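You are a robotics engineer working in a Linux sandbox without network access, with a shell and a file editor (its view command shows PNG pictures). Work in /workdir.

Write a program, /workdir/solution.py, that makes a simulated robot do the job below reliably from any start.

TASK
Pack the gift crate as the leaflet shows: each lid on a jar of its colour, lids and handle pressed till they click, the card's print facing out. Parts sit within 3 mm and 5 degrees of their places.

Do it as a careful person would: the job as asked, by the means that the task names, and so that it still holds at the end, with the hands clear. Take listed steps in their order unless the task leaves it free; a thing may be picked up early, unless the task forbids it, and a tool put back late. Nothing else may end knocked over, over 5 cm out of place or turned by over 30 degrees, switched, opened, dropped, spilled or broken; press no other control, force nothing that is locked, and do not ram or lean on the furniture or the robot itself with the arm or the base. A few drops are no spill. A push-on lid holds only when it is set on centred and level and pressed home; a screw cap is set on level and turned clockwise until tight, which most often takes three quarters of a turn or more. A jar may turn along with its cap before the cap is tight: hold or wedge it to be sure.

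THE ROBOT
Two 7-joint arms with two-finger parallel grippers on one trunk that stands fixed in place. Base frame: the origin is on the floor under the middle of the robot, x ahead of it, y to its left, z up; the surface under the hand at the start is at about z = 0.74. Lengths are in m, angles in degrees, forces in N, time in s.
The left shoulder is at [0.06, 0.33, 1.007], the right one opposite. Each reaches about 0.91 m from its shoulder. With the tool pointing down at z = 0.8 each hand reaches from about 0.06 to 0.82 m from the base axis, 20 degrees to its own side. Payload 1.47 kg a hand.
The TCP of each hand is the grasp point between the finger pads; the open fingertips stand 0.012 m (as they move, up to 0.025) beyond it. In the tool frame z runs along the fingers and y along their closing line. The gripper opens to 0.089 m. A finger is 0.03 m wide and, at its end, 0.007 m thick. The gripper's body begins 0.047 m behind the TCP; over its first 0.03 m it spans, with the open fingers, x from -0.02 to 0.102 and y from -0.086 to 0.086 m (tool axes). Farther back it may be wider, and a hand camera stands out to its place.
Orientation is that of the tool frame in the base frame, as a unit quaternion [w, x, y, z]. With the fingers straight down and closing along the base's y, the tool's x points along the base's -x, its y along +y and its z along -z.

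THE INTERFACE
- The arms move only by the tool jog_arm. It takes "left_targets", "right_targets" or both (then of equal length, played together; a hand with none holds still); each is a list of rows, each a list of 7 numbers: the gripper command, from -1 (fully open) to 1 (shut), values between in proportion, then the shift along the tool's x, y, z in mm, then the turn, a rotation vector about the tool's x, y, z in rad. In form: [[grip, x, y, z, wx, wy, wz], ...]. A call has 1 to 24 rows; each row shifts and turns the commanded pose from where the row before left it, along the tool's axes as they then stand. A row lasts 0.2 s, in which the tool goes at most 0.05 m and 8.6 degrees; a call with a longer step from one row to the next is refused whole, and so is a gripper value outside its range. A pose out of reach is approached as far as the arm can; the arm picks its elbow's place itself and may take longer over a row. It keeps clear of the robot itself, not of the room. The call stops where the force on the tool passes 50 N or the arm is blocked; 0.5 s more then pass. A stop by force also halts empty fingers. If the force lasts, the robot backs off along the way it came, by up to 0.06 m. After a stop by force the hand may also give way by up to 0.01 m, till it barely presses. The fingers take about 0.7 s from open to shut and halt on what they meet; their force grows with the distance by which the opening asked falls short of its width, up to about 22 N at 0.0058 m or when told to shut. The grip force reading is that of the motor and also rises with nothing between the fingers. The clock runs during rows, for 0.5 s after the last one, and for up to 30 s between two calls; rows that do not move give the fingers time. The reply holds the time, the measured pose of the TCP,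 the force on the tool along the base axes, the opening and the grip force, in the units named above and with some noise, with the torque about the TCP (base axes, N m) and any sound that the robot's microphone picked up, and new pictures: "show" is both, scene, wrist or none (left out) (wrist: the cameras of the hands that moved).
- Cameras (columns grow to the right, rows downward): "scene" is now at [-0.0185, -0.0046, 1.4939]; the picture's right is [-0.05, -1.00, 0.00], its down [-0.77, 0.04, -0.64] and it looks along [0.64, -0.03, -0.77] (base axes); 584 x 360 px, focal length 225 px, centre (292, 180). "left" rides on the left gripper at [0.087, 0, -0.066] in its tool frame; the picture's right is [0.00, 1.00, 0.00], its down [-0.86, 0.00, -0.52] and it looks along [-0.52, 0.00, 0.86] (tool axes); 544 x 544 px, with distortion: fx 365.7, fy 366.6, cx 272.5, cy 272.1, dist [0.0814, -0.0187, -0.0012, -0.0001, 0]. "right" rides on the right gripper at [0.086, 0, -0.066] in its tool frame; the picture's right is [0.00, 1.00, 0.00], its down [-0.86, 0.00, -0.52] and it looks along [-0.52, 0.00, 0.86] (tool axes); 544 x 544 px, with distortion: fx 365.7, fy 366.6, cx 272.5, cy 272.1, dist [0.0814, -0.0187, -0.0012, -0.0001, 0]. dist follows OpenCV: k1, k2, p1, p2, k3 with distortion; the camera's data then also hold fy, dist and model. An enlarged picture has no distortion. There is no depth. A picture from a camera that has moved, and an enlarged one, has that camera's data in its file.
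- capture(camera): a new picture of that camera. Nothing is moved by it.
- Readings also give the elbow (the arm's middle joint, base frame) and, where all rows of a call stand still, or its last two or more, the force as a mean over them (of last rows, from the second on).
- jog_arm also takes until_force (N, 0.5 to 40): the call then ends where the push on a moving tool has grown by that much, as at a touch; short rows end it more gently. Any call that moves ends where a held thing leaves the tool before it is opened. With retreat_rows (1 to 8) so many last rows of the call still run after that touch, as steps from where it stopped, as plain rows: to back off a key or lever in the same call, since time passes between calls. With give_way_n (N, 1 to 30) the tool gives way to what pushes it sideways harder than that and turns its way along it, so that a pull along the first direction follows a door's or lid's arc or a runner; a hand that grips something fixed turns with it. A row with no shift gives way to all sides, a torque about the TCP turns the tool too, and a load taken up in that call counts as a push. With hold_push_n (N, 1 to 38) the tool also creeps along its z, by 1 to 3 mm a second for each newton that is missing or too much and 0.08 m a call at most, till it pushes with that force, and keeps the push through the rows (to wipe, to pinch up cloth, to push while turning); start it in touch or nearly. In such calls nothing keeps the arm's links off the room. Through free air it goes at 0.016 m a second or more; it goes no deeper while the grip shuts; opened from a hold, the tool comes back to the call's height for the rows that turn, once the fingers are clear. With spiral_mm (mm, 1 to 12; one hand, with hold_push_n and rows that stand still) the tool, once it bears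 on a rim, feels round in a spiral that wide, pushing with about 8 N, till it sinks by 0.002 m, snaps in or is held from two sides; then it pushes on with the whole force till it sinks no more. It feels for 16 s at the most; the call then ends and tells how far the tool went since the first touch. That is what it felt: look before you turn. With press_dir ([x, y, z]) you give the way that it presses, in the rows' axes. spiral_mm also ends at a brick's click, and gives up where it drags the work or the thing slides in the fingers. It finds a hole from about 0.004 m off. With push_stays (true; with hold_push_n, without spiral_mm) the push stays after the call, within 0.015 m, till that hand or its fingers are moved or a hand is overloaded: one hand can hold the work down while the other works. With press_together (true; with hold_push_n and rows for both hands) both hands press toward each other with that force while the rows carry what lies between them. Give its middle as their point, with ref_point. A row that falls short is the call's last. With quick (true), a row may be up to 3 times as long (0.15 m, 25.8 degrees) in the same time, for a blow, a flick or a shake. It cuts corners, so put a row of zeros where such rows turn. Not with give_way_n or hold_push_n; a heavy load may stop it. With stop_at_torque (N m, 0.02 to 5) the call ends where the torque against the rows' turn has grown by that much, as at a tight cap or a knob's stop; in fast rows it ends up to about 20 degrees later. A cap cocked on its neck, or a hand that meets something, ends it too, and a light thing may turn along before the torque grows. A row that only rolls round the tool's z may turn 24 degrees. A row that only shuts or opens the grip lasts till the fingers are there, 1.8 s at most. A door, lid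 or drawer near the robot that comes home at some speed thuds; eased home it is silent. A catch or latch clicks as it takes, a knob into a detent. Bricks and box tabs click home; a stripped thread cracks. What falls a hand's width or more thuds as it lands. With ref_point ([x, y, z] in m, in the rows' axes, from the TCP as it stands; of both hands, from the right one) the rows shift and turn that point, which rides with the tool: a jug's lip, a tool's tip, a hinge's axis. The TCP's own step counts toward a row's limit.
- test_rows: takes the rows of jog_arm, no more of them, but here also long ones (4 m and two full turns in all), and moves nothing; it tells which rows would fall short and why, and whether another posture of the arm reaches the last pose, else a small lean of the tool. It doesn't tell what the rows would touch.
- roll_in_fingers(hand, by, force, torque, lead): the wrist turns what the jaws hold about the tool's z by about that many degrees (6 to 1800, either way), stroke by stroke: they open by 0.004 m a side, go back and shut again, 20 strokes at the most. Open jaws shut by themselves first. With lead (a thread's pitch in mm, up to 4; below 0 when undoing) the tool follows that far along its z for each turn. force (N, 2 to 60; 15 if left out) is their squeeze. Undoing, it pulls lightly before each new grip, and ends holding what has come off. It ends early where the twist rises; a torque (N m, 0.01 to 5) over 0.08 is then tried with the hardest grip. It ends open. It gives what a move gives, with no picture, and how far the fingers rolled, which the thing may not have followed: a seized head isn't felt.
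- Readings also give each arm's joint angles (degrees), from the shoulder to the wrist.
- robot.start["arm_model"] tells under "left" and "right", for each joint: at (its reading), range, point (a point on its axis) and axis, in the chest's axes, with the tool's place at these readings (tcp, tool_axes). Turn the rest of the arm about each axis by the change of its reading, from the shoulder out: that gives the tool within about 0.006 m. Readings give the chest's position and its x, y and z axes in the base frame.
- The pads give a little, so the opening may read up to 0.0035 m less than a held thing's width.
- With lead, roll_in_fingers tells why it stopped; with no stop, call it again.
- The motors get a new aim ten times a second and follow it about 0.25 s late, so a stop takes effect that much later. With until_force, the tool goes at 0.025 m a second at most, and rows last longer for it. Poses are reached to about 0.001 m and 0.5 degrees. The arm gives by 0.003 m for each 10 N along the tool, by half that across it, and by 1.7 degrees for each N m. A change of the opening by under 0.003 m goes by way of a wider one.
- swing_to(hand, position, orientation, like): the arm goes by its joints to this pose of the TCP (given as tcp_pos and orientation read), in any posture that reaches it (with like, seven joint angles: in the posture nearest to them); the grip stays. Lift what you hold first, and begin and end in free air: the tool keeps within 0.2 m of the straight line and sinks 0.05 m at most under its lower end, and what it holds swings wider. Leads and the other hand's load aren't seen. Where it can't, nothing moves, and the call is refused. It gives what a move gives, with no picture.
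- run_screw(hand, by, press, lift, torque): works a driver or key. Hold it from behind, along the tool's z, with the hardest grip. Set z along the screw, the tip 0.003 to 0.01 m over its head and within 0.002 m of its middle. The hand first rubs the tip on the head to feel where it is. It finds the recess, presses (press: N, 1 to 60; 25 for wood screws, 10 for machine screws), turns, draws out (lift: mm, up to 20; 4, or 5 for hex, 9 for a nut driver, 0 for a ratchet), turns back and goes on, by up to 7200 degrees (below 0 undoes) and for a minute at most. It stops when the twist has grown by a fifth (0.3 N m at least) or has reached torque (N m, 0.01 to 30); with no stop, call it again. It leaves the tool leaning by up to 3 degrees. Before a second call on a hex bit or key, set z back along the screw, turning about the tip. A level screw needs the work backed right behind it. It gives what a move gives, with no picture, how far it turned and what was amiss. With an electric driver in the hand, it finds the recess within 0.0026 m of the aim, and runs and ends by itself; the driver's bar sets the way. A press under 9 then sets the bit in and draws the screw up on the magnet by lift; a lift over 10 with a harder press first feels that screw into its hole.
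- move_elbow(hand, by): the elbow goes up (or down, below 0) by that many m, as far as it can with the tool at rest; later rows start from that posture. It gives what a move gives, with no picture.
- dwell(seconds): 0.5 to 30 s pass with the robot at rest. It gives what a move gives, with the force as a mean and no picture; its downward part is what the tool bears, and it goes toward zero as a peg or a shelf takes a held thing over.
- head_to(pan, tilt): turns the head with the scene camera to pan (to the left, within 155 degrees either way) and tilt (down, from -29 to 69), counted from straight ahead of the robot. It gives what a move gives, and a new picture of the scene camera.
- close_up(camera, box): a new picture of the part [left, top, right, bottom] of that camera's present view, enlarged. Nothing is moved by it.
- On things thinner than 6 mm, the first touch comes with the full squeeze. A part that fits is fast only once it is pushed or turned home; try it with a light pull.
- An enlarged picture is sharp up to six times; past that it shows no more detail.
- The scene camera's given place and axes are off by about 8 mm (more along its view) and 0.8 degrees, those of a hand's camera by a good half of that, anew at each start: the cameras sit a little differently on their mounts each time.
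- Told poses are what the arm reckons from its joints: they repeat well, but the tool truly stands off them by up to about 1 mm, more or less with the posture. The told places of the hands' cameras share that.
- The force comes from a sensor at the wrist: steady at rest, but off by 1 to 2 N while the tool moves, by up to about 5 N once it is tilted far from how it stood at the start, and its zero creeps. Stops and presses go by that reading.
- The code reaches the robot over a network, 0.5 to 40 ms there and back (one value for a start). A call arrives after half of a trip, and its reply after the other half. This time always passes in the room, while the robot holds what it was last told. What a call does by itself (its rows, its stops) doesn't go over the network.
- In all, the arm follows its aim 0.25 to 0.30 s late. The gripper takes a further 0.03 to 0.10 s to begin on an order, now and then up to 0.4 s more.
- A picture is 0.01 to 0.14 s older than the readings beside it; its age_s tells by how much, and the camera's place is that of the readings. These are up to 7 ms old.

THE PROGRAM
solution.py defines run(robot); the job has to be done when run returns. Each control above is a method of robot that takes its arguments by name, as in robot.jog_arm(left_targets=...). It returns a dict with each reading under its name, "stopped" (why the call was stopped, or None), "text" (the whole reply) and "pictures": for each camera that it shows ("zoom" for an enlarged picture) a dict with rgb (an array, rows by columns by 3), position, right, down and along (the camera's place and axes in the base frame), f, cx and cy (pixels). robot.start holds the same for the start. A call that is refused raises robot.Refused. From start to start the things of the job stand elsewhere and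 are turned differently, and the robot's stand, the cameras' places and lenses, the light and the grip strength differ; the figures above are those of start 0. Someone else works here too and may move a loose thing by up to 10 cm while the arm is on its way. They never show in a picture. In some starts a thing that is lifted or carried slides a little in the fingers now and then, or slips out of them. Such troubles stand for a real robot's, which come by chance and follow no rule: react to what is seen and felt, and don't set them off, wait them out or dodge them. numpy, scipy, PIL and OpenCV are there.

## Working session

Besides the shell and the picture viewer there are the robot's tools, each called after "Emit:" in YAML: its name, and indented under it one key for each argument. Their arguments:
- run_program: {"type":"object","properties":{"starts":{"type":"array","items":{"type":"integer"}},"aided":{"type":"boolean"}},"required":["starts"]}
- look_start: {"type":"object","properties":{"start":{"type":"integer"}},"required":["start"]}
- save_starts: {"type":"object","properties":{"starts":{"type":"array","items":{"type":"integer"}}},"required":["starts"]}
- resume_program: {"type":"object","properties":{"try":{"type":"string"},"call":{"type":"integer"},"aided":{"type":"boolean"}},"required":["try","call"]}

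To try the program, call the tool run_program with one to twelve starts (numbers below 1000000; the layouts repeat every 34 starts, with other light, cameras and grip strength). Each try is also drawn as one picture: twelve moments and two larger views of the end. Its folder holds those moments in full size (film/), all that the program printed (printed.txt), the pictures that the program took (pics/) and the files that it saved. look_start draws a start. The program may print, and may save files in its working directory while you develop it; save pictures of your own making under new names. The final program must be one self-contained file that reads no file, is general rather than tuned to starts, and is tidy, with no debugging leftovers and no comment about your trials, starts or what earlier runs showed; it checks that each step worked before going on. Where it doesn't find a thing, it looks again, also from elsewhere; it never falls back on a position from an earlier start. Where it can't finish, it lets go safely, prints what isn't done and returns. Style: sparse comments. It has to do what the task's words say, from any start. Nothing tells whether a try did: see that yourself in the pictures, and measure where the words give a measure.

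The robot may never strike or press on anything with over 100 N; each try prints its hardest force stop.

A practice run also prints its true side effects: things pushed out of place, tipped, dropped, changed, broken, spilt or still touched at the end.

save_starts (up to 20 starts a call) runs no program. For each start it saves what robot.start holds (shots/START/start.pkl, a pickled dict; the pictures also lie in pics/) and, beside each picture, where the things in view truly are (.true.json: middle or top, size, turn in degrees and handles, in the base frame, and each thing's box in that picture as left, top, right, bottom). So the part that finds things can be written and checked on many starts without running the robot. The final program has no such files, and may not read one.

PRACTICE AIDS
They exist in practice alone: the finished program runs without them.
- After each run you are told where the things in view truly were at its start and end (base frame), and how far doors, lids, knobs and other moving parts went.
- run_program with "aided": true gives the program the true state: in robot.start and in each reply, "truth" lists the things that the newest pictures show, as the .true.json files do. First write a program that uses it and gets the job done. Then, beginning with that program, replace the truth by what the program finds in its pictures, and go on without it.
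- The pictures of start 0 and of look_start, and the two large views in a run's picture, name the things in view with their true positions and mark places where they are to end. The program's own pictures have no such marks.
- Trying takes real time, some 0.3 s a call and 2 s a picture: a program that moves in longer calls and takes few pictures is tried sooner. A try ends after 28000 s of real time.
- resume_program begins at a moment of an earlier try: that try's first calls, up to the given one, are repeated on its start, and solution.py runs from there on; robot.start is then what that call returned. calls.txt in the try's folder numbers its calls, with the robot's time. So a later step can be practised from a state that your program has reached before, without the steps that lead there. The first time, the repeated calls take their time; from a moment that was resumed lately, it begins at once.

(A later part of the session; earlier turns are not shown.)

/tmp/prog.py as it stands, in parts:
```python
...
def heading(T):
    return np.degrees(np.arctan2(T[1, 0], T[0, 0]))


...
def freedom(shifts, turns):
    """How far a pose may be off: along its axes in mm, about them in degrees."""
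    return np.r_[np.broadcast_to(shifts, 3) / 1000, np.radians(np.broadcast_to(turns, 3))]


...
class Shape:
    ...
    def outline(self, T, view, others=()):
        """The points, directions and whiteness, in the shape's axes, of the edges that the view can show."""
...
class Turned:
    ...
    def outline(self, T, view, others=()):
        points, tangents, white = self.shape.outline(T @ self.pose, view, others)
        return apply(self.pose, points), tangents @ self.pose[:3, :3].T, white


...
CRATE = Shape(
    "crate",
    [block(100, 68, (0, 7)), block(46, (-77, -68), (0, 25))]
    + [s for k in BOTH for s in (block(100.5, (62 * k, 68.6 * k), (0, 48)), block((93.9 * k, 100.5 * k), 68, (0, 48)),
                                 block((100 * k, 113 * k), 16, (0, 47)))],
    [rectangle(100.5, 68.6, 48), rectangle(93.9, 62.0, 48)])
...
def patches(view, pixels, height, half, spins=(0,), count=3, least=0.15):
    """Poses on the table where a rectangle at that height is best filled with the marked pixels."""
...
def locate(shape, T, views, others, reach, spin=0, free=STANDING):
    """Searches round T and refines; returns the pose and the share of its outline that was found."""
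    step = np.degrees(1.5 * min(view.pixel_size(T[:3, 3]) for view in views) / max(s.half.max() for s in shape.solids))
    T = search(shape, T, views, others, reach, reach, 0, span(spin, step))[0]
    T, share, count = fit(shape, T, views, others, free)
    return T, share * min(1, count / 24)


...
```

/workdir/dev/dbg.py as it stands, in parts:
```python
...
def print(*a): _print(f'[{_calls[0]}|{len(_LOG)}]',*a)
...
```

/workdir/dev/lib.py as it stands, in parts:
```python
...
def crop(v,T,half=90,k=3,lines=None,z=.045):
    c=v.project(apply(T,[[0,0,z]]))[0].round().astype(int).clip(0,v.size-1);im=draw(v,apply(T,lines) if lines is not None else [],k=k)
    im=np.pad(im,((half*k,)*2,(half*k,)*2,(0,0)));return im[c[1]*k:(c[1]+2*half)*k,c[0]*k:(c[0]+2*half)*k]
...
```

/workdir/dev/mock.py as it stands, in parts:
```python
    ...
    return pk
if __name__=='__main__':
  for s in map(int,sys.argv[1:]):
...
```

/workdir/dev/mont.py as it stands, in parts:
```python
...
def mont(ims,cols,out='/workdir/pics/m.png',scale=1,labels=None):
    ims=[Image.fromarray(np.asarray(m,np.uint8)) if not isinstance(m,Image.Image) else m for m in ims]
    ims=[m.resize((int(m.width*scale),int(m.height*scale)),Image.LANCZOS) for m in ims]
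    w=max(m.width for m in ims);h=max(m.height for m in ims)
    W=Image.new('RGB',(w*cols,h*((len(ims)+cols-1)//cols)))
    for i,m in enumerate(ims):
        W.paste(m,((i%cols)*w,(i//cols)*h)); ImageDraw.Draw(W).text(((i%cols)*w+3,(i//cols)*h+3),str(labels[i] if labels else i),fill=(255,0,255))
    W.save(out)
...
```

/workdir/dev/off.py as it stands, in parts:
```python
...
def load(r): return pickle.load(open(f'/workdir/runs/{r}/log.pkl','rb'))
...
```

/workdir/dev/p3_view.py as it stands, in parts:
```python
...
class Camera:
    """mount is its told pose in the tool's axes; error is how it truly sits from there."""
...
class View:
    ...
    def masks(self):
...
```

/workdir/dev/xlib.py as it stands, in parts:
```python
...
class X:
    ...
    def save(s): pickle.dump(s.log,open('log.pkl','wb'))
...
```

```bash
cd /workdir; cat dev/p8_bench.py; cat dev/ds.py; sed -n 80,120p dev/lib.py; ls runs/033_start29/pics | sort -n | head -30 | tr '\n' ' '
```

```text
# ---------------------------------------------------------------- what is known of the table

BACK_OF_TABLE = shift(0.82, -0.05, TABLE)
KIT = {(LONG, ""): 1, (SHORT, ""): 2, (HANDLE, ""): 1, (CARD, ""): 1,
       **dict.fromkeys(itertools.product((JAR, LID), COLOURS), 2)}


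def level(T, z=TABLE):
    return shift(T[0, 3], T[1, 3], z) @ turn("z", heading(T))


class Bench:
    """The things on the table. A part in the crate has a place there and moves with it."""

    def __init__(self, arms):
        self.arms, self.crate = arms, None
        self.furniture, self.trays, self.parts = [], [], []

    def solids(self, *without):
        things = self.things + self.trays + self.furniture[1:]
        return [s for thing in things if thing not in without for s in thing.solids]

    @property
    def things(self):
        """What can hide a part or be mistaken for it."""
        return [self.crate, *self.furniture[:1], *self.parts]

    def screens(self, *without):
        return [s for thing in self.things if thing not in without for s in thing.solids]

    def ground(self, T):
        on_tray = any((np.abs(apply(inverse(t.pose), T[:3, 3])) < TRAY.solids[0].half)[:2].all() for t in self.trays)
        return level(T, TABLE + TRAY_FLOOR * on_tray)

    def loose(self, *shapes):
        return [p for p in self.parts if p.place is None and p.shape in shapes]

    @property
    def standing(self):
        return [p for p in self.loose(JAR, LID) if not p.astray]

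    def move_crate(self, pose):
        self.crate.pose = pose
        for part in self.parts:
            if part.place is not None:
                part.pose = pose @ part.place

    @property
    def packed(self):
        return [p for p in self.parts if p.place is not None]

    def crate_shape(self):
        """The crate with what is in it; the lids help to find it where they hide its rim."""
        lines = CRATE.lines + [moved(p.place, LID.lines[0][::2]) for p in self.packed if p.shape is LID]
        return Shape("packed crate", CRATE.solids + [s for p in self.packed for s in p.shape.at(p.place)], lines)

    def find_crate(self, view):
        """Finds the crate anywhere in a picture from the head, up to half a turn."""
        guesses = patches(view, view.masks["wood"], 0.03, (0.105, 0.073), range(0, 180, 6), 2)
        found = [locate(CRATE, T, [view], (), 0.02, 8, freedom((10, 10, 8), (0.5, 0.5, 10))) for T in guesses]
        T, share = max(found, key=lambda f: f[1], default=(None, 0))
        if share < 0.6:
            raise Trouble("the crate was not found")
        self.crate = Part(CRATE, level(T))

    def follow_crate(self, view):
        """Follows the crate in a picture from the head if it has been moved further than a hand's camera searches."""
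        shape, pose = self.crate_shape(), self.crate.pose
        near = locate(shape, pose, [view], self.screens(self.crate, *self.packed), 0.008, 2)
        T, share = locate(shape, pose, [view], (), 0.12, 40) if near[1] < 0.7 else near
        if share > near[1] and np.greater(apart(T, pose), (0.012, 3)).any():
            self.move_crate(T)

    def find_furniture(self, view):
        T = search(LEAFLET, BACK_OF_TABLE, [view], (), 0.12, 0.25, 0, span(4, 2))[0]
        T = fit(LEAFLET, T, [view])[0]
        self.furniture = [Part(LEAFLET, T), Part(WALL, frame(T[:3, 3]))]
        guesses = patches(view, view.masks["blue"], 0.008, (0.14, 0.125), range(-45, 46, 5), 3)
        found = sorted((locate(TRAY, T, [view], (), 0.008, 5) for T in guesses), key=lambda f: -f[1])[:2]
        if len(found) < 2 or found[1][1] < 0.3:
            raise Trouble("the trays were not found")
        self.trays = [Part(shape, T) for shape, (T, _) in zip(TRAYS, sorted(found, key=lambda f: -f[0][1, 3]))]

    def fill_clips(self):
        self.parts = [Part(shape, tray.pose @ T, tray=tray)
                      for tray, clips in zip(self.trays, CLIPS) for shape, T in clips]

    def move_tray(self, tray, pose):
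        for part in self.parts:
            if part.tray is tray:
                part.pose = pose @ inverse(tray.pose) @ part.pose
        tray.pose = pose

    def follow_tray(self, tray, view, spin):
        clipped = [p for p in self.parts if p.tray is tray]
        solids = [s.at(inverse(tray.pose)) for p in clipped for s in p.solids]
        lines = [moved(inverse(tray.pose) @ p.pose, np.vstack(p.shape.lines)) for p in clipped]
        shape = Shape("full tray", TRAY.solids + solids, TRAY.lines + lines)
        self.move_tray(tray, locate(shape, tray.pose, [view], self.screens(*clipped), 0.03, spin)[0])
        self.parts = [p for p in self.parts if p not in clipped or brownness(p.shape, p.pose, view) > 0.2]

    def keep(self, sightings):
        self.parts = [p for p in self.parts if p not in self.standing]
        for part in sorted(sightings, key=lambda p: -p.quality):
            if self.lacks(part.shape, part.colour) and all(gap(part, p) > 0.045 for p in self.loose(JAR, LID)):
                same = [p for p in sightings if str(p) == str(part) and gap(part, p) < 0.025]
                self.parts.append(replace(min(same, key=lambda p: p.blur / p.quality), quality=part.quality))

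    def update(self, view):
        for seen in spot(view, self.screens(*self.standing), self.ground):
            known = min(self.standing, key=lambda p: gap(p, seen), default=None)
            if known and gap(known, seen) < 0.012:
                known.pose = seen.pose if seen.blur < known.blur and str(seen) == str(known) else known.pose
            elif known and gap(known, seen) < 0.04 and str(seen) == str(known) and seen.quality > 0.6:
                known.pose = seen.pose
                note("moved", seen, seen.pose[:2, 3] * 1000)
            elif seen.quality > 0.6:
                twins = [p for p in self.standing if str(p) == str(seen) and gap(p, seen) < 0.12]
                gone = [p for p in twins
                        if paint_score(p.shape, p.colour, p.pose, view, self.screens(p), 0.006)[1] < 0.4]
                if gone:
                    min(gone, key=lambda p: gap(p, seen)).pose = seen.pose
                    note("moved", seen, seen.pose[:2, 3] * 1000)

    def clues(self, shape, colour, views, lost):
        """Where a missing part may lie: where one like it was lost, or where its colour shows without a reason."""
        poses = [p.pose for p in lost[::-1] if p.shape is shape and p.colour == colour][:1]
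        for view in views:
            stray = stray_colour(view, coats(shape, colour)[0][1], self.things) > 0
            for T in patches(view, stray, 0.015, (0.02, 0.02), count=1, least=0.3):
                if all(apart(T, U)[0] > 0.15 for U in poses):
                    poses.append(T)
        return poses[:4]

    def add_found(self, part):
        """Lists a part that was hunted for; one that lies nearly flat on the ground is taken to do so."""
        skin, axis = apply(part.pose, part.shape.skin), part.pose[:3, 2 if part.shape.side else 1]
        floor = np.array([self.ground(frame(point))[2, 3] for point in skin])
        flatten = twist([*part.middle, *np.cross(axis * np.sign(axis[2]), (0, 0, 1))]) @ frame(-part.middle)
        flatten = shift(z=(floor - apply(flatten, skin)[:, 2]).max()) @ flatten
        flat = np.abs(apply(flatten, skin) - skin).max() < 0.0035
        part.pose = (flatten if flat else shift(z=max(0, (floor - skin[:, 2]).max()))) @ part.pose
        part.astray = not (flat and part.shape.side and axis[2] > 0)
        self.parts.append(part)

    def lacks(self, shape, colour=""):
        known = self.parts + [arm.load for arm in self.arms if arm.load]
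        return sum(p.shape is shape and p.colour == colour for p in known) < KIT[shape, colour]

    def missing(self):
        return [kind for kind in KIT if self.lacks(*kind)]
import glob,pickle,re
RUNS=sorted([d for d in glob.glob('/workdir/runs/01[123]_start*')],key=lambda d:int(d.split('start')[1])%34)
def data():
    for d in RUNS: yield int(d.split('start')[1]),pickle.load(open(d+'/log.pkl','rb'))
def one(s): return pickle.load(open([d for d in RUNS if d.endswith('start%d'%s)][0]+'/log.pkl','rb'))
    for n,i in items:
        L=cache.setdefault(n,None) or runlog(n);cache[n]=L;ims.append(overlay(L[i],k));lab.append(f"{n} {i} {L[i]['tag']}")
    mont(ims,cols,labels=lab)
def true_pose(e,p):
    t=min((t for t in e['truth'] if p.shape.name.split()[-1] in t['name'].split()),key=lambda t:np.linalg.norm(np.array(t['centre'][:2])-p.pose[:2,3]))
    return shift(*t['centre'][:2],p.pose[2,3])
def crop(v,T,half=90,k=3,lines=None,z=.045):
    c=v.project(apply(T,[[0,0,z]]))[0].round().astype(int).clip(0,v.size-1);im=draw(v,apply(T,lines) if lines is not None else [],k=k)
    im=np.pad(im,((half*k,)*2,(half*k,)*2,(0,0)));return im[c[1]*k:(c[1]+2*half)*k,c[0]*k:(c[0]+2*half)*k]
class FR:
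    start={'arm_model':{'left':{'point':[[.06,.33,0]]},'right':{'point':[[.06,-.33,0]]}}}
def fake_arms():
    rd={'chest position':[0,0,1.007],'left_orientation':[0,0,1,0],'right_orientation':[0,0,1,0],'left_tcp_pos':[.4,.2,1],'right_tcp_pos':[.4,-.2,1],'left_width':.088,'right_width':.088}
    return [Arm(FR,s,rd) for s in('left','right')]
000_left.json 000_left.png 000_right.json 000_right.png 000_scene.json 000_scene.png 003_scene.json 003_scene.png 004_zoom.json 004_zoom.png 005_scene.json 005_scene.png 006_zoom.json 006_zoom.png 011_right.json 011_right.png 016_right.json 016_right.png 021_right.json 021_right.png 026_right.json 026_right.png 036_left.json 036_left.png 041_left.json 041_left.png 046_left.json 046_left.png 051_left.json 051_left.png 
```

```bash
cd /workdir; cat dev/p5_fit.py dev/p6_find.py; cat runs/033_start29/pics/004_zoom.json; python - <<'E'
from PIL import Image
a,b=[Image.open(f'runs/033_start29/pics/{f}.png').convert('RGB') for f in('004_zoom','006_zoom')]
print(a.size,b.size)
M=Image.new('RGB',(max(a.width,b.width),a.height+b.height));M.paste(a,(0,0));M.paste(b,(0,a.height));M.save('pics/m.png')
E
```

```text
# ---------------------------------------------------------------- fitting shapes to pictures

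def search(shape, T, views, others=(), x=0.0, y=0.0, z=0.0, spins=(0.0,), axis="z"):
    """The pose near T whose outline lies best on edges, and how well (0 to 1)."""
    step = 1.5 * min(view.pixel_size(T[:3, 3]) for view in views)
    shifts = np.stack(np.meshgrid(span(x, step), span(y, step), span(z, 1.5 * step)), -1).reshape(-1, 3)
    moves = np.array_split((shifts @ T[:3, :3].T).astype(np.float32)[:, None], 1 + len(shifts) // 2000)
    outlines = [shape.outline(T, view, others) for view in views]
    best = 0.0, T
    for spin in spins:
        turned, total, count = T @ turn(axis, spin), 0.0, 0
        for view, (points, tangents, _) in zip(views, outlines):
            every = 1 + len(points) // 80
            points, tangents = apply(turned, points[::every]), tangents[::every] @ turned[:3, :3].T
            if len(points):
                nx, ny = view.normals(points, tangents).T
                way = np.rint(np.arctan2(ny, nx) * 8 / np.pi).astype(int) % 8
                batches = (view.pixels(points.astype(np.float32) + batch) for batch in moves)
                total = total + np.concatenate([view.edges[v, u, way].sum(1) for u, v in batches])
                count += len(points)
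        if count and total.max() / count > best[0]:
            best = total.max() / count, T @ frame(shifts[total.argmax()]) @ turn(axis, spin)
    return best[1], best[0]


@dataclass
class Matches:
    view: View
    points: np.ndarray
    pixels: np.ndarray
    normals: np.ndarray
    sought: int

    def errors(self, T):
        return ((self.view.project(apply(T, self.points)) - self.pixels) * self.normals).sum(1)


def match(shape, T, view, others, reach):
    points, tangents, white = shape.outline(T, view, others)
    if not len(points):
        return Matches(view, points, np.zeros((0, 2)), np.zeros((0, 2)), 0)
    found, pixels, normals = view.nearest_edges(apply(T, points), tangents @ T[:3, :3].T, white, reach)
    return Matches(view, points[found], pixels[found], normals[found], len(points))


def solve(errors, p, scale=0.6):
    """Least squares that gives little weight to stray edges; the unknowns are counted in their freedoms."""
    for _ in range(6):
        e, unknowns = errors(p), np.eye(len(p))
        J = np.array([errors(p + 1e-4 * d) - e for d in unknowns]) / 1e-4
        weighed = J / (1 + (e / scale) ** 2)
        p = p - np.linalg.solve(weighed @ J.T + unknowns, weighed @ e + p)
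    return p


def fit(shape, T, views, others=(), free=STANDING, reaches=(3, 2, 1.5)):
    """The pose refined on the edges, the share of the outline that they bear out, and its number of points."""
    start, p = T, np.zeros(6)
    free = free * [1, 1, 1, 1, 1, not shape.side]
    for reach in reaches:
        matches = [match(shape, T, view, others, reach) for view in views]
        p = solve(lambda p: np.concatenate([m.errors(start @ twist(free * p)) for m in matches]), p, reach / 3)
        T = start @ twist(free * p)
    sought = sum(m.sought for m in matches)
    return T, sum((np.abs(m.errors(T)) < 1).sum() for m in matches) / max(sought, 1), sought


def sighting(shape, T, view):
    T = fit(shape, T, [view], (), freedom(4, 1))[0]
    m = match(shape, T, view, (), 1.5)
    good = np.abs(m.errors(T)) < 1
    return Matches(view, m.points[good], m.pixels[good], m.normals[good], m.sought)


def adjust(camera, pads, rims=(), crate=np.eye(4), free=STANDING):
    """Sets the camera's error from sightings of the fingertips and of the crate; returns the crate's pose."""
    def errors(p):
        camera.error = camera.play * p[:6]
        T = crate @ twist(free * p[6:])
        return np.concatenate([m.errors(np.eye(4)) for m in pads] + [0.4 * m.errors(T) for m in rims])

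    p = solve(errors, solve(errors, np.r_[camera.error / camera.play, np.zeros(6)], 100), 1)
    errors(p)
    return crate @ twist(free * p[6:])


def calibrate(camera, views, crate):
    """Finds how a hand's camera sits, from its open fingertips and the crate's rim; returns the crate's pose."""
    bare = [view.unhidden(inverse(view.tool)) for view in views]
    T, _ = search(PADS, np.eye(4), bare[:3], (), 0.014, 0.011, 0.018)
    pads = [sighting(PADS, T, view) for view in bare]
    adjust(camera, pads)
    rims = [sighting(CRATE, search(CRATE, crate, [view], (), 0.03, 0.03, 0, span(4, 1))[0], view) for view in views]
    rims = [m for m in rims if len(m.points) > max(60, 0.5 * m.sought)]
    if len(rims) < 2:
        raise Trouble("the crate does not show in the hand's camera")
    return adjust(camera, pads, rims, crate)


# ---------------------------------------------------------------- finding things

CELL = 0.004
IN_FINGERS = freedom((4, 0.3, 4), (0.3, 6, 0.1))
LIKELY = {JAR: 0.35, LID: 0.55}
PLAN = np.array([[(x, y, TABLE) for y in np.arange(-0.76, 0.7, CELL)] for x in np.arange(TABLE_EDGE, 1.0, CELL)])


def patches(view, pixels, height, half, spins=(0,), count=3, least=0.15):
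    """Poses on the table where a rectangle at that height is best filled with the marked pixels."""
    points = (PLAN + [0, 0, height]).astype(np.float32)
    mask = (view.read(pixels, points) & view.shows(points)).astype(np.float32)
    offsets = np.stack(np.meshgrid(*[span(np.hypot(*half) + 0.02, CELL)] * 2, indexing="ij"), -1)
    scores = []
    for spin in spins:
        out = (np.abs(offsets @ turn("z", spin)[:2, :2]) - half).max(-1)
        kernel = (out < 0) - 0.5 * ((out > 0.008) & (out < 0.016))
        scores.append(cv2.filter2D(mask, -1, kernel / (out < 0).sum(), borderType=cv2.BORDER_CONSTANT))
    best, which, poses = np.max(scores, 0), np.argmax(scores, 0), []
    while len(poses) < count and best.max() > least:
        at = np.unravel_index(best.argmax(), best.shape)
        poses.append(frame(PLAN[at]) @ turn("z", spins[which[at]]))
        best[np.linalg.norm(PLAN - PLAN[at], axis=2) < 1.5 * min(half)] = 0
    return poses


def locate(shape, T, views, others, reach, spin=0, free=STANDING):
    """Searches round T and refines; returns the pose and the share of its outline that was found."""
    step = np.degrees(1.5 * min(view.pixel_size(T[:3, 3]) for view in views) / max(s.half.max() for s in shape.solids))
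    T = search(shape, T, views, others, reach, reach, 0, span(spin, step))[0]
    T, share, count = fit(shape, T, views, others, free)
    return T, share * min(1, count / 24)


def track(shape, T, views, others, reach=0.004):
    """Like locate, for a thing that has most likely stayed where it was."""
    kept, share, count = fit(shape, T, views, others)
    found = locate(shape, T, views, others, reach, 0 if shape.side else 1)
    return max((kept, share * min(1, count / 24)), found, key=lambda f: f[1] + 0.03 * (f[0] is kept))


def find_in_fingers(shape, grip, tool, view):
    """The tool's pose in the axes of a held part, which may have slid or turned between the pads; None if in doubt."""
    pads = shift(z=0.012)
    held, start = Turned(shape, inverse(grip @ pads)), tool @ pads
    if len(held.outline(start, view)[0]) < (50 if shape is JAR else 24):
        return None
    guesses = [start] + [search(held, start @ turn("y", tilt), [view], (), *reach)[0]
                         for tilt in mirrored(0, 3, 6, 10, 16, 24) for reach in ((0.005, 0, 0.008), (0.018, 0, 0.036))]
    T, share, _ = max((fit(held, T, [view], (), IN_FINGERS) for T in guesses),
                      key=lambda f: f[2] * (f[1] - 0.55) - np.dot(apart(f[0], start), (300, 1)))
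    far = np.greater(apart(T, start), (0.005, 3)).any()
    note("load", shape.name, share, (inverse(start) @ T)[:3, 3] * 1000, apart(T, start)[1])
    return grip @ pads @ inverse(T) @ tool if share > (0.78 if far and shape is JAR else 0.6) else None


def find_fingers(tool, opening, view):
    y, tip = opening * 500 + 7, fingertip(opening) * 1000
    lines = [polyline((-15, k * y, tip - 14), (-15, k * y, tip), (15, k * y, tip), (15, k * y, tip - 14), spacing=1.5,
                      facing=(0, k, 0)) for k in BOTH]
    shape = Shape("fingertips", [], lines)
    T, share, _ = fit(shape, search(shape, tool, [view], (), 0.002, 0, 0.003)[0], [view], (), freedom((2, 0.1, 2), 0.1))
    return T if share > 0.6 and apart(T, tool)[0] < 0.004 else tool


def paint_score(shape, colour, T, view, others, reach=0.0):
    """The place near T where a jar or lid suits the colours best, how well, and how much of it is in sight."""
    shifts = np.stack(np.meshgrid(span(reach, 0.002), span(reach, 0.002), [0]), -1).reshape(-1, 1, 3)

    def share(lines, name, default):
        lines, total = shape.visible(lines, T, view, others)
        found = view.coloured(name, apply(T, lines[:, :3]) + shifts).mean(1) if len(lines) > 3 else default
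        return found + np.zeros(len(shifts)), len(lines) / max(total, 12)

    score, in_sight = share(shape.paint, colour, 0)
    score -= 0.7 * share(shape.bare, colour, 0)[0]
    if shape is JAR:
        score *= np.minimum(1, 0.5 + share(STICKS, "sticks", 0.3)[0])
    near = score >= score.max() - 0.02
    return frame(shifts[near].mean(0)[0]) @ T, score.max(), in_sight


def judge(shape, colour, T, view, others, ground):
    """The jar or lid that may stand near T; its quality is 0 where the view cannot tell."""
    for reach in (0.02, 0.006):
        T, score, _ = paint_score(shape, colour, ground(T), view, others, reach)
        if score < 0.25:
            return Part(shape, T, colour, 0)
    T, share = locate(shape, ground(T), [view], others, 0.006)
    _, score, in_sight = paint_score(shape, colour, T, view, others)
    sunk = clearance(apply(T, circle(20, 18 if shape is JAR else 11, 0, 12)[:, :3]), others) < 0
    quality = 0 if sunk or in_sight < 0.25 else score * share * min(1, 0.6 + in_sight)
    return Part(shape, frame(T[:3, 3]), colour, quality, view.pixel_size(T[:3, 3]) / max(in_sight, 0.1))


def gap(a, b):
    return np.linalg.norm((a.middle - b.middle)[:2])


def spot(view, others, ground):
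    guesses = []
    for colour in COLOURS:
        for T in patches(view, view.masks[colour], 0.012, (0.02, 0.02), count=14, least=0.1):
            toward = unit((view.eye - T[:3, 3]) * [1, 1, 0])
            slope = np.linalg.norm((view.eye - T[:3, 3])[:2]) / (view.eye[2] - TABLE)
            guesses += [(LID, colour, T), (JAR, colour, frame(toward * (0.017 * slope - 0.02)) @ T)]
    found = []
    for part, guess in sorted(((judge(*g, view, others, ground), g) for g in guesses), key=lambda j: -j[0].quality):
        if part.quality > 0 and all(gap(part, p) > 0.045 for p in found):
            nearby = [s for p in found for s in p.solids if gap(part, p) < 0.2]
            part = judge(*guess, view, others + nearby, ground) if nearby else part
            if part.quality > LIKELY[part.shape]:
                found.append(part)
    room = np.vstack([circle(22, z, 0, 12) for z in (10, 75)])[:, :3]
    return [p for p in found if view.shows(apply(p.pose, room)).mean() > 0.85]


def holder_contrast(crate, views):
    """How the card holder's spot stands out from the same line beside it; middling where it is hidden."""
    def colour(view, y, z, *ends):
        points = apply(crate, np.vstack([polyline((a, y, z), (b, y, z), spacing=2) for a, b in ends])[:, :3])
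        seen = view.read(view.rgb, points[view.shows(points, CRATE.at(crate)[2:], 0)])
        return np.log(np.median(seen, axis=0) + 4) if len(seen) > 7 else np.full(3, np.nan)

    contrasts = [np.linalg.norm(colour(view, *line, (54, 70), (-70, -54)) - colour(view, *line, (-40, 40)))
                 for view in views for line in ((-71, 25), (-75, 25), (-77, 20))]
    return np.nanmean([0.35] + contrasts)


def brownness(shape, T, view):
    top = shape.solids[0]
    points = apply(T @ top.pose, np.linspace([-0.9, 0, 1], [0.9, 0, 1], 40) * top.half)
    points = points[view.shows(points)]
    return (view.coloured("brown", points) | view.coloured("wood", points)).mean() if len(points) > 4 else 0


def lettering(T, view, others=()):
    """How busy the card's near face is along three lines: at its foot, above its middle and at its top."""
    x, z = np.meshgrid(span(0.016, 0.0005), np.add.outer((0.0125, 0.034, 0.043), span(0.003, 0.001)))
    points = apply(T, np.stack([x, 0 * x, z], -1))
    grey = np.log(view.read(view.smooth, points)[..., 1])
    seen = view.shows(points, others).reshape(3, -1)
    strokes = np.abs(grey - cv2.blur(grey, (13, 3))).reshape(3, -1)
    return (strokes * seen).sum(1) / np.maximum(seen.sum(1), 100)


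def hollow(T, view, others=()):
    """How much darker a lid's underside is along its wall than on its rim and in its middle."""
    rings = [apply(T, circle(radius, 0)[:, :3]) for radius in (25, 22, 8)]
    rim, wall, middle = (np.log(view.read(view.smooth, ring).max(-1)) for ring in rings)
    return ((np.minimum(rim, middle) - wall - 0.07) * view.shows(rings[1], others)).mean()


def right_way_round(shape, T, views, others):
    """How well the slots, the hollow or the print bear out a pose; above 0 if they do."""
    merit = 0
    for view in views:
        _, front, up = unit(apply(inverse(T), view.eye))
        if shape is CARD and abs(front) > 0.45 and view.shows(apply(T, shape.skin), others).mean() > 0.5:
            ink = lettering(T, view, others)
            merit += 400 * (ink[2] - ink[0]) - 10 * front if ink.mean() > 0.011 else 10 * front
        elif shape is LID and abs(up) > 0.5:
            merit += 100 * (hollow(T, view, others) if up < 0 else -hollow(T @ UPSIDE_DOWN, view, others))
        elif shape.marks:
            marks = match(Shape("marks", shape.solids, shape.marks), T, view, others, 1)
            merit += (np.abs(marks.errors(T)) < 1).sum() - 0.4 * marks.sought
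    return merit
{"position": [-0.0209, -0.0085, 1.4912], "right": [-0.1044, -0.9945, 0.0], "down": [-0.7837, 0.0823, -0.6156], "along": [0.6123, -0.0643, -0.788], "f": 370.9, "cx": 276.3, "cy": 179.3, "age_s": 0.047}(584, 360) (584, 360)
```

View /workdir/pics/m.png

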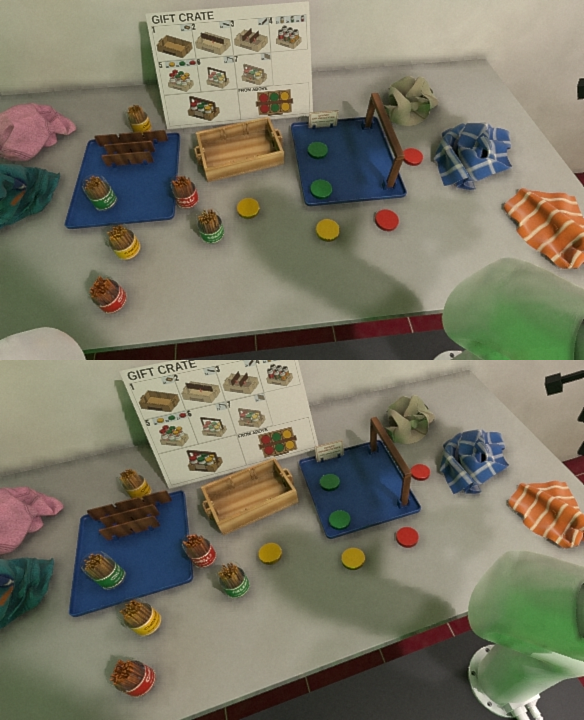

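```bash
cd /workdir/dev; cat p3_view.py; cat > t51.py <<'E'
from lib import *
import json
from PIL import Image
from multiprocessing import Pool
def pic(p):
    d=json.load(open(p[:-4]+'.json'));d['rgb']=np.array(Image.open(p).convert('RGB'));return d
def job(p):
    v=View(Camera('scene'),pic(p))
    guesses = patches(v, v.masks["wood"], 0.03, (0.105, 0.073), range(0, 180, 6), 2)
    found = [locate(CRATE, T, [v], (), 0.02, 8, freedom((10, 10, 8), (0.5, 0.5, 10))) for T in guesses]
    return p.split('/')[-3],[(np.round(g[:2,3],3).tolist(),round(heading(g)),np.round(T[:3,3],3).tolist(),round(heading(T)),round(float(s),2)) for g,(T,s) in zip(guesses,found)]
if __name__=='__main__':
    ps=sorted(glob.glob('/workdir/runs/03[23]_start*/pics/004_zoom.png'))+['/workdir/runs/033_start29/pics/006_zoom.png']
    for r in Pool(6).map(job,ps): print(*r)
E
nproc; time python t51.py
```

```text
# ---------------------------------------------------------------- pictures

class Camera:
    """mount is its told pose in the tool's axes; error is how it truly sits from there."""

    def __init__(self, name, mount=None):
        self.name, self.mount = name, mount
        self.play = freedom((4, 4, 8), 0.5) if mount is None else freedom((3, 3, 6), 0.35)
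        self.error = np.zeros(6)
        self.white = None


def told_pose(picture):
    u, _, v = np.linalg.svd(np.array([picture["right"], picture["down"], picture["along"]]).T)
    return frame(picture["position"], u @ v)


def white_of(rgb):
    """The colour of the table and the wall: the commonest tint among the brighter pixels."""
    pixels = rgb[::4, ::4].reshape(-1, 3) + 1
    pixels = pixels[(pixels.min(1) > np.percentile(pixels.min(1), 60)) & (pixels.max(1) < 250)]
    tint = pixels / pixels.mean(1, keepdims=True)
    return np.median(tint[np.ptp(tint, axis=1) <= np.median(np.ptp(tint, axis=1)) + 0.1], axis=0)


class View:
    def __init__(self, camera, picture, body=(), tool=None):
        self.camera, self.body, self.tool = camera, list(body), tool
        self.told = told_pose(picture) if tool is None else tool @ camera.mount
        self.focal = float(picture["f"]), float(picture.get("fy", picture["f"]))
        self.centre = float(picture["cx"]), float(picture["cy"])
        self.lens = [float(k) for k in picture.get("dist", np.zeros(5))]
        self.rgb = picture["rgb"].astype(np.float32)
        self.size = np.array(self.rgb.shape[1::-1], np.int32)
        if camera.white is None:
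            camera.white = white_of(self.rgb)
        self.smooth = cv2.GaussianBlur(np.sqrt(self.rgb + 8) * 16, (0, 0), 0.7)

    @property
    def pose(self):
        return self.told @ twist(self.camera.error)

    @property
    def eye(self):
        return self.pose[:3, 3]

    def unhidden(self, T):
        view = copy.copy(self)
        view.told, view.body = T @ self.told, []
        return view

    def project(self, points):
        back = inverse(self.pose).astype(points.dtype)
        x, y, z = np.moveaxis(points @ back[:3, :3].T + back[:3, 3], -1, 0)
        x, y = (np.clip(a / np.maximum(z, 1e-3), -1.4, 1.4) for a in (x, y))
        (k1, k2, p1, p2), (fx, fy), (cx, cy) = self.lens[:4], self.focal, self.centre
        r2 = x * x + y * y
        scale = 1 + r2 * (k1 + k2 * r2) + 2 * (p2 * x + p1 * y)
        return np.stack([(x * scale + p2 * r2) * fx + cx, (y * scale + p1 * r2) * fy + cy], -1)

    def pixels(self, points):
        uv = np.clip((self.project(points) + 0.5).astype(np.int32), 0, self.size - 1)
        return uv[..., 0], uv[..., 1]

    def pixel_size(self, point):
        return np.linalg.norm(point - self.eye) / self.focal[0]

    def shows(self, points, solids=(), grow=0.001, anywhere=False):
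        """Which points the solids leave in sight; with anywhere, the frame and the robot don't count."""
        uv, eye = self.project(points), self.eye
        seen = ((uv > 4) & (uv < self.size - 5)).all(-1) | anywhere
        for group, margin in (([] if anywhere else self.body, 0.002), (solids, grow)):
            for s in group:
                if seen.any() and s.may_hide(eye, points[seen]):
                    seen[seen] = ~s.hides(eye, points[seen], margin)
        return seen

    @cached_property
    def masks(self):
        balanced = cv2.GaussianBlur(self.rgb, (0, 0), 0.7) / self.camera.white.astype(np.float32)
        hue, saturation, value = np.moveaxis(cv2.cvtColor(balanced, cv2.COLOR_RGB2HSV), 2, 0)
        glare, shade = value > 1.2 * np.median(value), value < 0.6 * np.median(value)

        def within(low, high, least, most=1.0):
            return ((hue - low) % 360 < high - low) & (saturation > least) & (saturation <= most)

        return {"red": within(-20, np.where(shade, 22, 16), np.where(glare, 0.2, 0.45)),
                "green": within(117, 168, np.where(glare, 0.16, 0.3)),
                "yellow": within(40, 66, np.where(glare, 0.25, 0.62)), "blue": within(185, 232, 0.42),
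                "wood": within(26, 75, 0.3, 0.7), "sticks": within(14, 48, 0.3),
                "brown": within(-5, 33, np.where(glare, 0.1, 0.2)),
                "lettered": cv2.GaussianBlur(self.strokes, (0, 0), 6) > 0.25}

    @cached_property
    def strokes(self):
        """1 on fine dark lines, as of lettering, and 0 elsewhere."""
        grey = np.log(self.smooth[..., 1])
        fine, broad = (cv2.morphologyEx(grey, cv2.MORPH_BLACKHAT, np.ones((size, size))) for size in (5, 15))
        return ((fine > 0.025) & (fine > 0.4 * broad)).astype(np.float32)

    @cached_property
    def footprints(self):
        """The area of table that each pixel takes in; 0 where it looks past the near edge."""
        u, v = np.meshgrid(*[(np.arange(n) - c) / f for n, c, f in zip(self.size, self.centre, self.focal)])
        x, _, z = np.moveaxis(np.stack([u, v, np.ones_like(u)], -1) @ self.pose[:3, :3].T, -1, 0)
        height, down = self.eye[2] - TABLE, np.maximum(-z, 0.2)
        return (self.eye[0] + x * height / down > TABLE_EDGE) * height ** 2 / (np.prod(self.focal) * down ** 3)

    def covered(self, solids):
        mask = np.zeros(self.rgb.shape[:2], np.uint8)
        for s in solids:
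            points = s.skin(0.012)
            points = points[apply(inverse(self.pose), points)[:, 2] > 0.02]
            if len(points):
                cv2.fillConvexPoly(mask, cv2.convexHull(np.rint(self.project(points)).astype(np.int32)), 1)
        return cv2.dilate(mask, np.ones((3, 3))) > 0

    def read(self, image, points):
        u, v = self.pixels(points)
        return image[v, u]

    def coloured(self, colour, points):
        return self.read(self.masks[colour], points)

    def normals(self, points, tangents):
        return unit(self.project(points + 1e-4 * tangents) - self.project(points))[:, ::-1] * [1, -1]

    @cached_property
    def edges(self):
        """How much of an edge each pixel is, from 0 to 1, for eight directions."""
        gx, gy = (cv2.Sobel(self.smooth, -1, *d) / 8 for d in ((1, 0), (0, 1)))
        across = np.stack([np.linalg.norm(gx * np.cos(a) + gy * np.sin(a), axis=2)
                           for a in np.arange(8, dtype=np.float32) * np.float32(np.pi / 8)], -1)
        strength = np.maximum(across - np.roll(across, 4, -1), 0)
        return cv2.GaussianBlur(strength / (strength + 5), (0, 0), 0.8)

    def nearest_edges(self, points, tangents, white, reach):
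        """For each point of an outline: whether an edge (or a white line) runs near it, its pixel and its normal."""
        uv, n = self.project(points), self.normals(points, tangents)
        steps = span(reach + 2.5, 0.5)
        profile = 0
        for k in (-2, -1, 0, 1, 2):
            at = (uv[:, None] + steps[:, None] * n[:, None] + k * n[:, None, ::-1] * [1, -1]).astype(np.float32)
            profile = profile + cv2.remap(self.smooth, at[..., 0], at[..., 1], cv2.INTER_CUBIC) / 5
        slope, blue = np.linalg.norm(profile[:, 5:-3] - profile[:, 3:-5], axis=2), profile[..., 2]
        ridge = blue[:, 4:-4] - 0.5 * (blue[:, 8:] + blue[:, :-8]) - 0.25 * np.abs(blue[:, 8:] - blue[:, :-8])
        strength = np.where(white[:, None], ridge, slope)
        a, b, c, steps = strength[:, :-2], strength[:, 1:-1], strength[:, 2:], steps[5:-5]
        peaks = np.where((b >= a) & (b > c), b * np.exp(-0.5 * (steps / reach) ** 2), 0)
        best = np.arange(len(uv)), peaks.argmax(1)
        offset = steps[best[1]] + 0.25 * (a - c)[best] / np.minimum((a - 2 * b + c)[best], -1e-6)
        return peaks[best] > 2.5, uv + offset[:, None] * n, n
2
033_start20 [([0.574, -0.092], 84, [0.584, -0.093, 0.751], 91, 0.83), ([0.654, -0.016], 36, [0.655, -0.006, 0.739], 34, 0.4)]
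033_start29 [([0.646, 0.016], 102, [0.64, 0.017, 0.737], 103, 0.56), ([0.722, 0.096], 30, [0.719, 0.106, 0.746], 34, 0.44)]
033_start29 [([0.666, 0.024], 102, [0.657, 0.023, 0.745], 100, 0.73), ([0.606, 0.116], 114, [0.588, 0.113, 0.742], 119, 0.38)]
real	0m1.152s
user	0m1.593s
sys	0m0.171s
```

```bash
cd /workdir/dev; cat > t51.py <<'E'
from lib import *
import json
from PIL import Image
def pic(p):
    d=json.load(open(p[:-4]+'.json'));d['rgb']=np.array(Image.open(p).convert('RGB'));return d
def firsts():
    for d in sorted(glob.glob('/workdir/runs/0[23]*_start*')):
        z=sorted(glob.glob(d+'/pics/*_zoom.png'),key=lambda p:int(os.path.basename(p).split('_')[0]))
        if z and int(os.path.basename(z[0]).split('_')[0])<8: yield z[0]
def job(p):
    v=View(Camera('scene'),pic(p))
    guesses = patches(v, v.masks["wood"], 0.03, (0.105, 0.073), range(0, 180, 6), 2)
    found = [locate(CRATE, T, [v], (), 0.02, 8, freedom((10, 10, 8), (0.5, 0.5, 10))) for T in guesses]
    return p.split('/')[-3],[(np.round(T[:3,3],3).tolist(),round(heading(T)),round(float(s),2)) for g,(T,s) in zip(guesses,found)]
if __name__=='__main__':
    seen=set()
    for p in firsts():
        s=p.split('/')[-3].split('start')[1]
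        if s not in seen: seen.add(s);print(*job(p))
    v=View(Camera('scene'),pic('/workdir/runs/033_start29/pics/004_zoom.png'))
    T=patches(v, v.masks["wood"], 0.03, (0.105, 0.073), range(0, 180, 6), 2)[0]
    T,_=locate(CRATE, T, [v], (), 0.02, 8, freedom((10, 10, 8), (0.5, 0.5, 10)))
    mont([crop(v,T,70,6,CRATE.outline(T,v)[0]),crop(v,T,70,6)],2)
E
time python t51.py
```

```text
020_start2 [([0.636, -0.103, 0.736], 93, 0.89), ([0.625, -0.005, 0.742], 92, 0.4)]
020_start3 [([0.579, -0.04, 0.739], 95, 0.85), ([0.563, 0.076, 0.745], 90, 0.5)]
020_start5 [([0.525, -0.042, 0.735], 4, 0.93), ([0.613, -0.035, 0.737], 4, 0.59)]
020_start6 [([0.588, -0.06, 0.735], 90, 0.92), ([0.499, 0.02, 0.735], 152, 0.42)]
021_start13 [([0.596, -0.064, 0.742], 90, 0.89), ([0.599, 0.054, 0.735], 91, 0.43)]
021_start15 [([0.581, 0.07, 0.747], 90, 0.92), ([0.575, 0.191, 0.74], 110, 0.53)]
021_start17 [([0.476, -0.109, 0.726], 169, 0.82), ([0.405, -0.095, 0.728], 168, 0.52)]
021_start36 [([0.611, -0.082, 0.736], 92, 0.89), ([0.573, -0.003, 0.738], 114, 0.4)]
021_start37 [([0.573, -0.051, 0.744], 95, 0.89), ([0.554, 0.064, 0.748], 94, 0.53)]
021_start39 [([0.518, -0.057, 0.743], 3, 0.95), ([0.443, -0.061, 0.744], 3, 0.57)]
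021_start40 [([0.586, -0.066, 0.738], 90, 0.92), ([0.633, -0.003, 0.751], 23, 0.5)]
021_start41 [([0.604, -0.064, 0.738], 39, 0.85), ([0.681, 0.004, 0.739], 42, 0.44)]
021_start42 [([0.597, -0.002, 0.738], 90, 0.94), ([0.592, 0.109, 0.752], 59, 0.49)]
021_start43 [([0.452, -0.059, 0.733], 0, 0.97), ([0.365, -0.06, 0.735], 0, 0.47)]
022_start70 [([0.625, -0.077, 0.749], 93, 0.85), ([0.599, 0.012, 0.741], 124, 0.35)]
022_start71 [([0.587, -0.047, 0.732], 96, 0.9), ([0.571, 0.075, 0.737], 94, 0.55)]
022_start74 [([0.591, -0.059, 0.729], 89, 0.91), ([0.649, 0.005, 0.741], 23, 0.51)]
022_start75 [([0.604, -0.06, 0.744], 38, 0.79), ([0.675, -0.007, 0.737], 40, 0.47)]
022_start76 [([0.59, -0.012, 0.732], 90, 0.94), ([0.581, 0.083, 0.744], 87, 0.51)]
022_start81 [([0.595, -0.047, 0.729], 90, 0.89), ([0.585, 0.07, 0.736], 88, 0.39)]
024_start8 [([0.587, -0.003, 0.747], 91, 0.92), ([0.6, 0.097, 0.739], 78, 0.49)]
027_start104 [([0.625, -0.1, 0.743], 93, 0.87), ([0.712, -0.019, 0.731], 24, 0.47)]
027_start69 [([0.621, -0.179, 0.731], 90, 0.78), ([0.551, -0.081, 0.738], 140, 0.45)]
027_start73 [([0.517, -0.044, 0.749], 5, 0.9), ([0.446, -0.05, 0.748], 5, 0.51)]
027_start78 [([0.629, 0.073, 0.739], -1, 0.94), ([0.535, 0.073, 0.742], 0, 0.56)]
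027_start79 [([0.581, -0.066, 0.733], 92, 0.82), ([0.576, 0.034, 0.742], 75, 0.5)]
027_start82 [([0.717, -0.163, 0.745], 1, 0.71), ([0.662, -0.164, 0.73], 179, 0.69)]
029_start103 [([0.658, -0.184, 0.745], 89, 0.92), ([0.564, -0.114, 0.741], 153, 0.52)]
029_start112 [([0.61, 0.083, 0.747], -1, 0.93), ([0.527, 0.083, 0.749], -180, 0.52)]
029_start113 [([0.624, -0.065, 0.733], 91, 0.84), ([0.619, 0.038, 0.739], 57, 0.51)]
029_start116 [([0.703, -0.141, 0.741], 0, 0.87), ([0.622, -0.137, 0.732], 176, 0.53)]
029_start19 [([0.648, -0.101, 0.741], 92, 0.86), ([0.573, -0.037, 0.737], 164, 0.49)]
029_start68 [([0.611, -0.053, 0.737], 91, 0.79), ([0.686, 0.023, 0.741], 23, 0.46)]
029_start72 [([0.577, 0.053, 0.755], 92, 0.95), ([0.513, 0.122, 0.743], 162, 0.47)]
029_start80 [([0.686, -0.119, 0.744], 164, 0.89), ([0.613, -0.099, 0.746], 164, 0.72)]
029_start84 [([0.652, 0.01, 0.736], 89, 0.89), ([0.646, 0.103, 0.738], 112, 0.41)]
029_start86 [([0.672, -0.117, 0.732], 82, 0.8), ([0.641, -0.035, 0.739], 113, 0.37)]
032_start105 [([0.598, -0.059, 0.746], 95, 0.9), ([0.584, 0.032, 0.747], 92, 0.56)]
032_start107 [([0.507, -0.042, 0.739], 4, 0.94), ([0.418, -0.048, 0.739], 5, 0.44)]
032_start109 [([0.634, -0.065, 0.741], 38, 0.89), ([0.567, -0.111, 0.739], 34, 0.47)]
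032_start111 [([0.46, -0.057, 0.752], 2, 0.96), ([0.549, -0.057, 0.74], -1, 0.48)]
032_start117 [([0.571, 0.047, 0.737], 89, 0.93), ([0.564, 0.168, 0.733], 108, 0.52)]
032_start119 [([0.483, -0.11, 0.747], 168, 0.9), ([0.553, -0.125, 0.748], 168, 0.6)]
033_start20 [([0.584, -0.093, 0.751], 91, 0.83), ([0.655, -0.006, 0.739], 34, 0.4)]
033_start21 [([0.591, -0.067, 0.742], 90, 0.97), ([0.559, 0.019, 0.735], 112, 0.41)]
033_start22 [([0.595, -0.068, 0.742], 89, 0.9), ([0.602, 0.015, 0.735], 75, 0.36)]
033_start23 [([0.617, 0.046, 0.735], 170, 0.91), ([0.532, 0.074, 0.744], 160, 0.45)]
033_start24 [([0.459, -0.109, 0.747], 117, 0.93), ([0.414, -0.02, 0.744], 118, 0.5)]
033_start25 [([0.716, 0.101, 0.737], 54, 0.81), ([0.663, 0.034, 0.736], 30, 0.39)]
033_start26 [([0.594, -0.067, 0.744], 90, 0.95), ([0.701, -0.027, 0.733], 4, 0.56)]
033_start27 [([0.564, -0.075, 0.744], 84, 0.79), ([0.581, 0.015, 0.732], 78, 0.37)]
033_start28 [([0.599, -0.125, 0.728], 86, 0.9), ([0.569, -0.037, 0.742], 108, 0.51)]
033_start29 [([0.64, 0.017, 0.737], 103, 0.56), ([0.719, 0.106, 0.746], 34, 0.44)]
real	0m16.740s
user	0m16.313s
sys	0m0.476s
```

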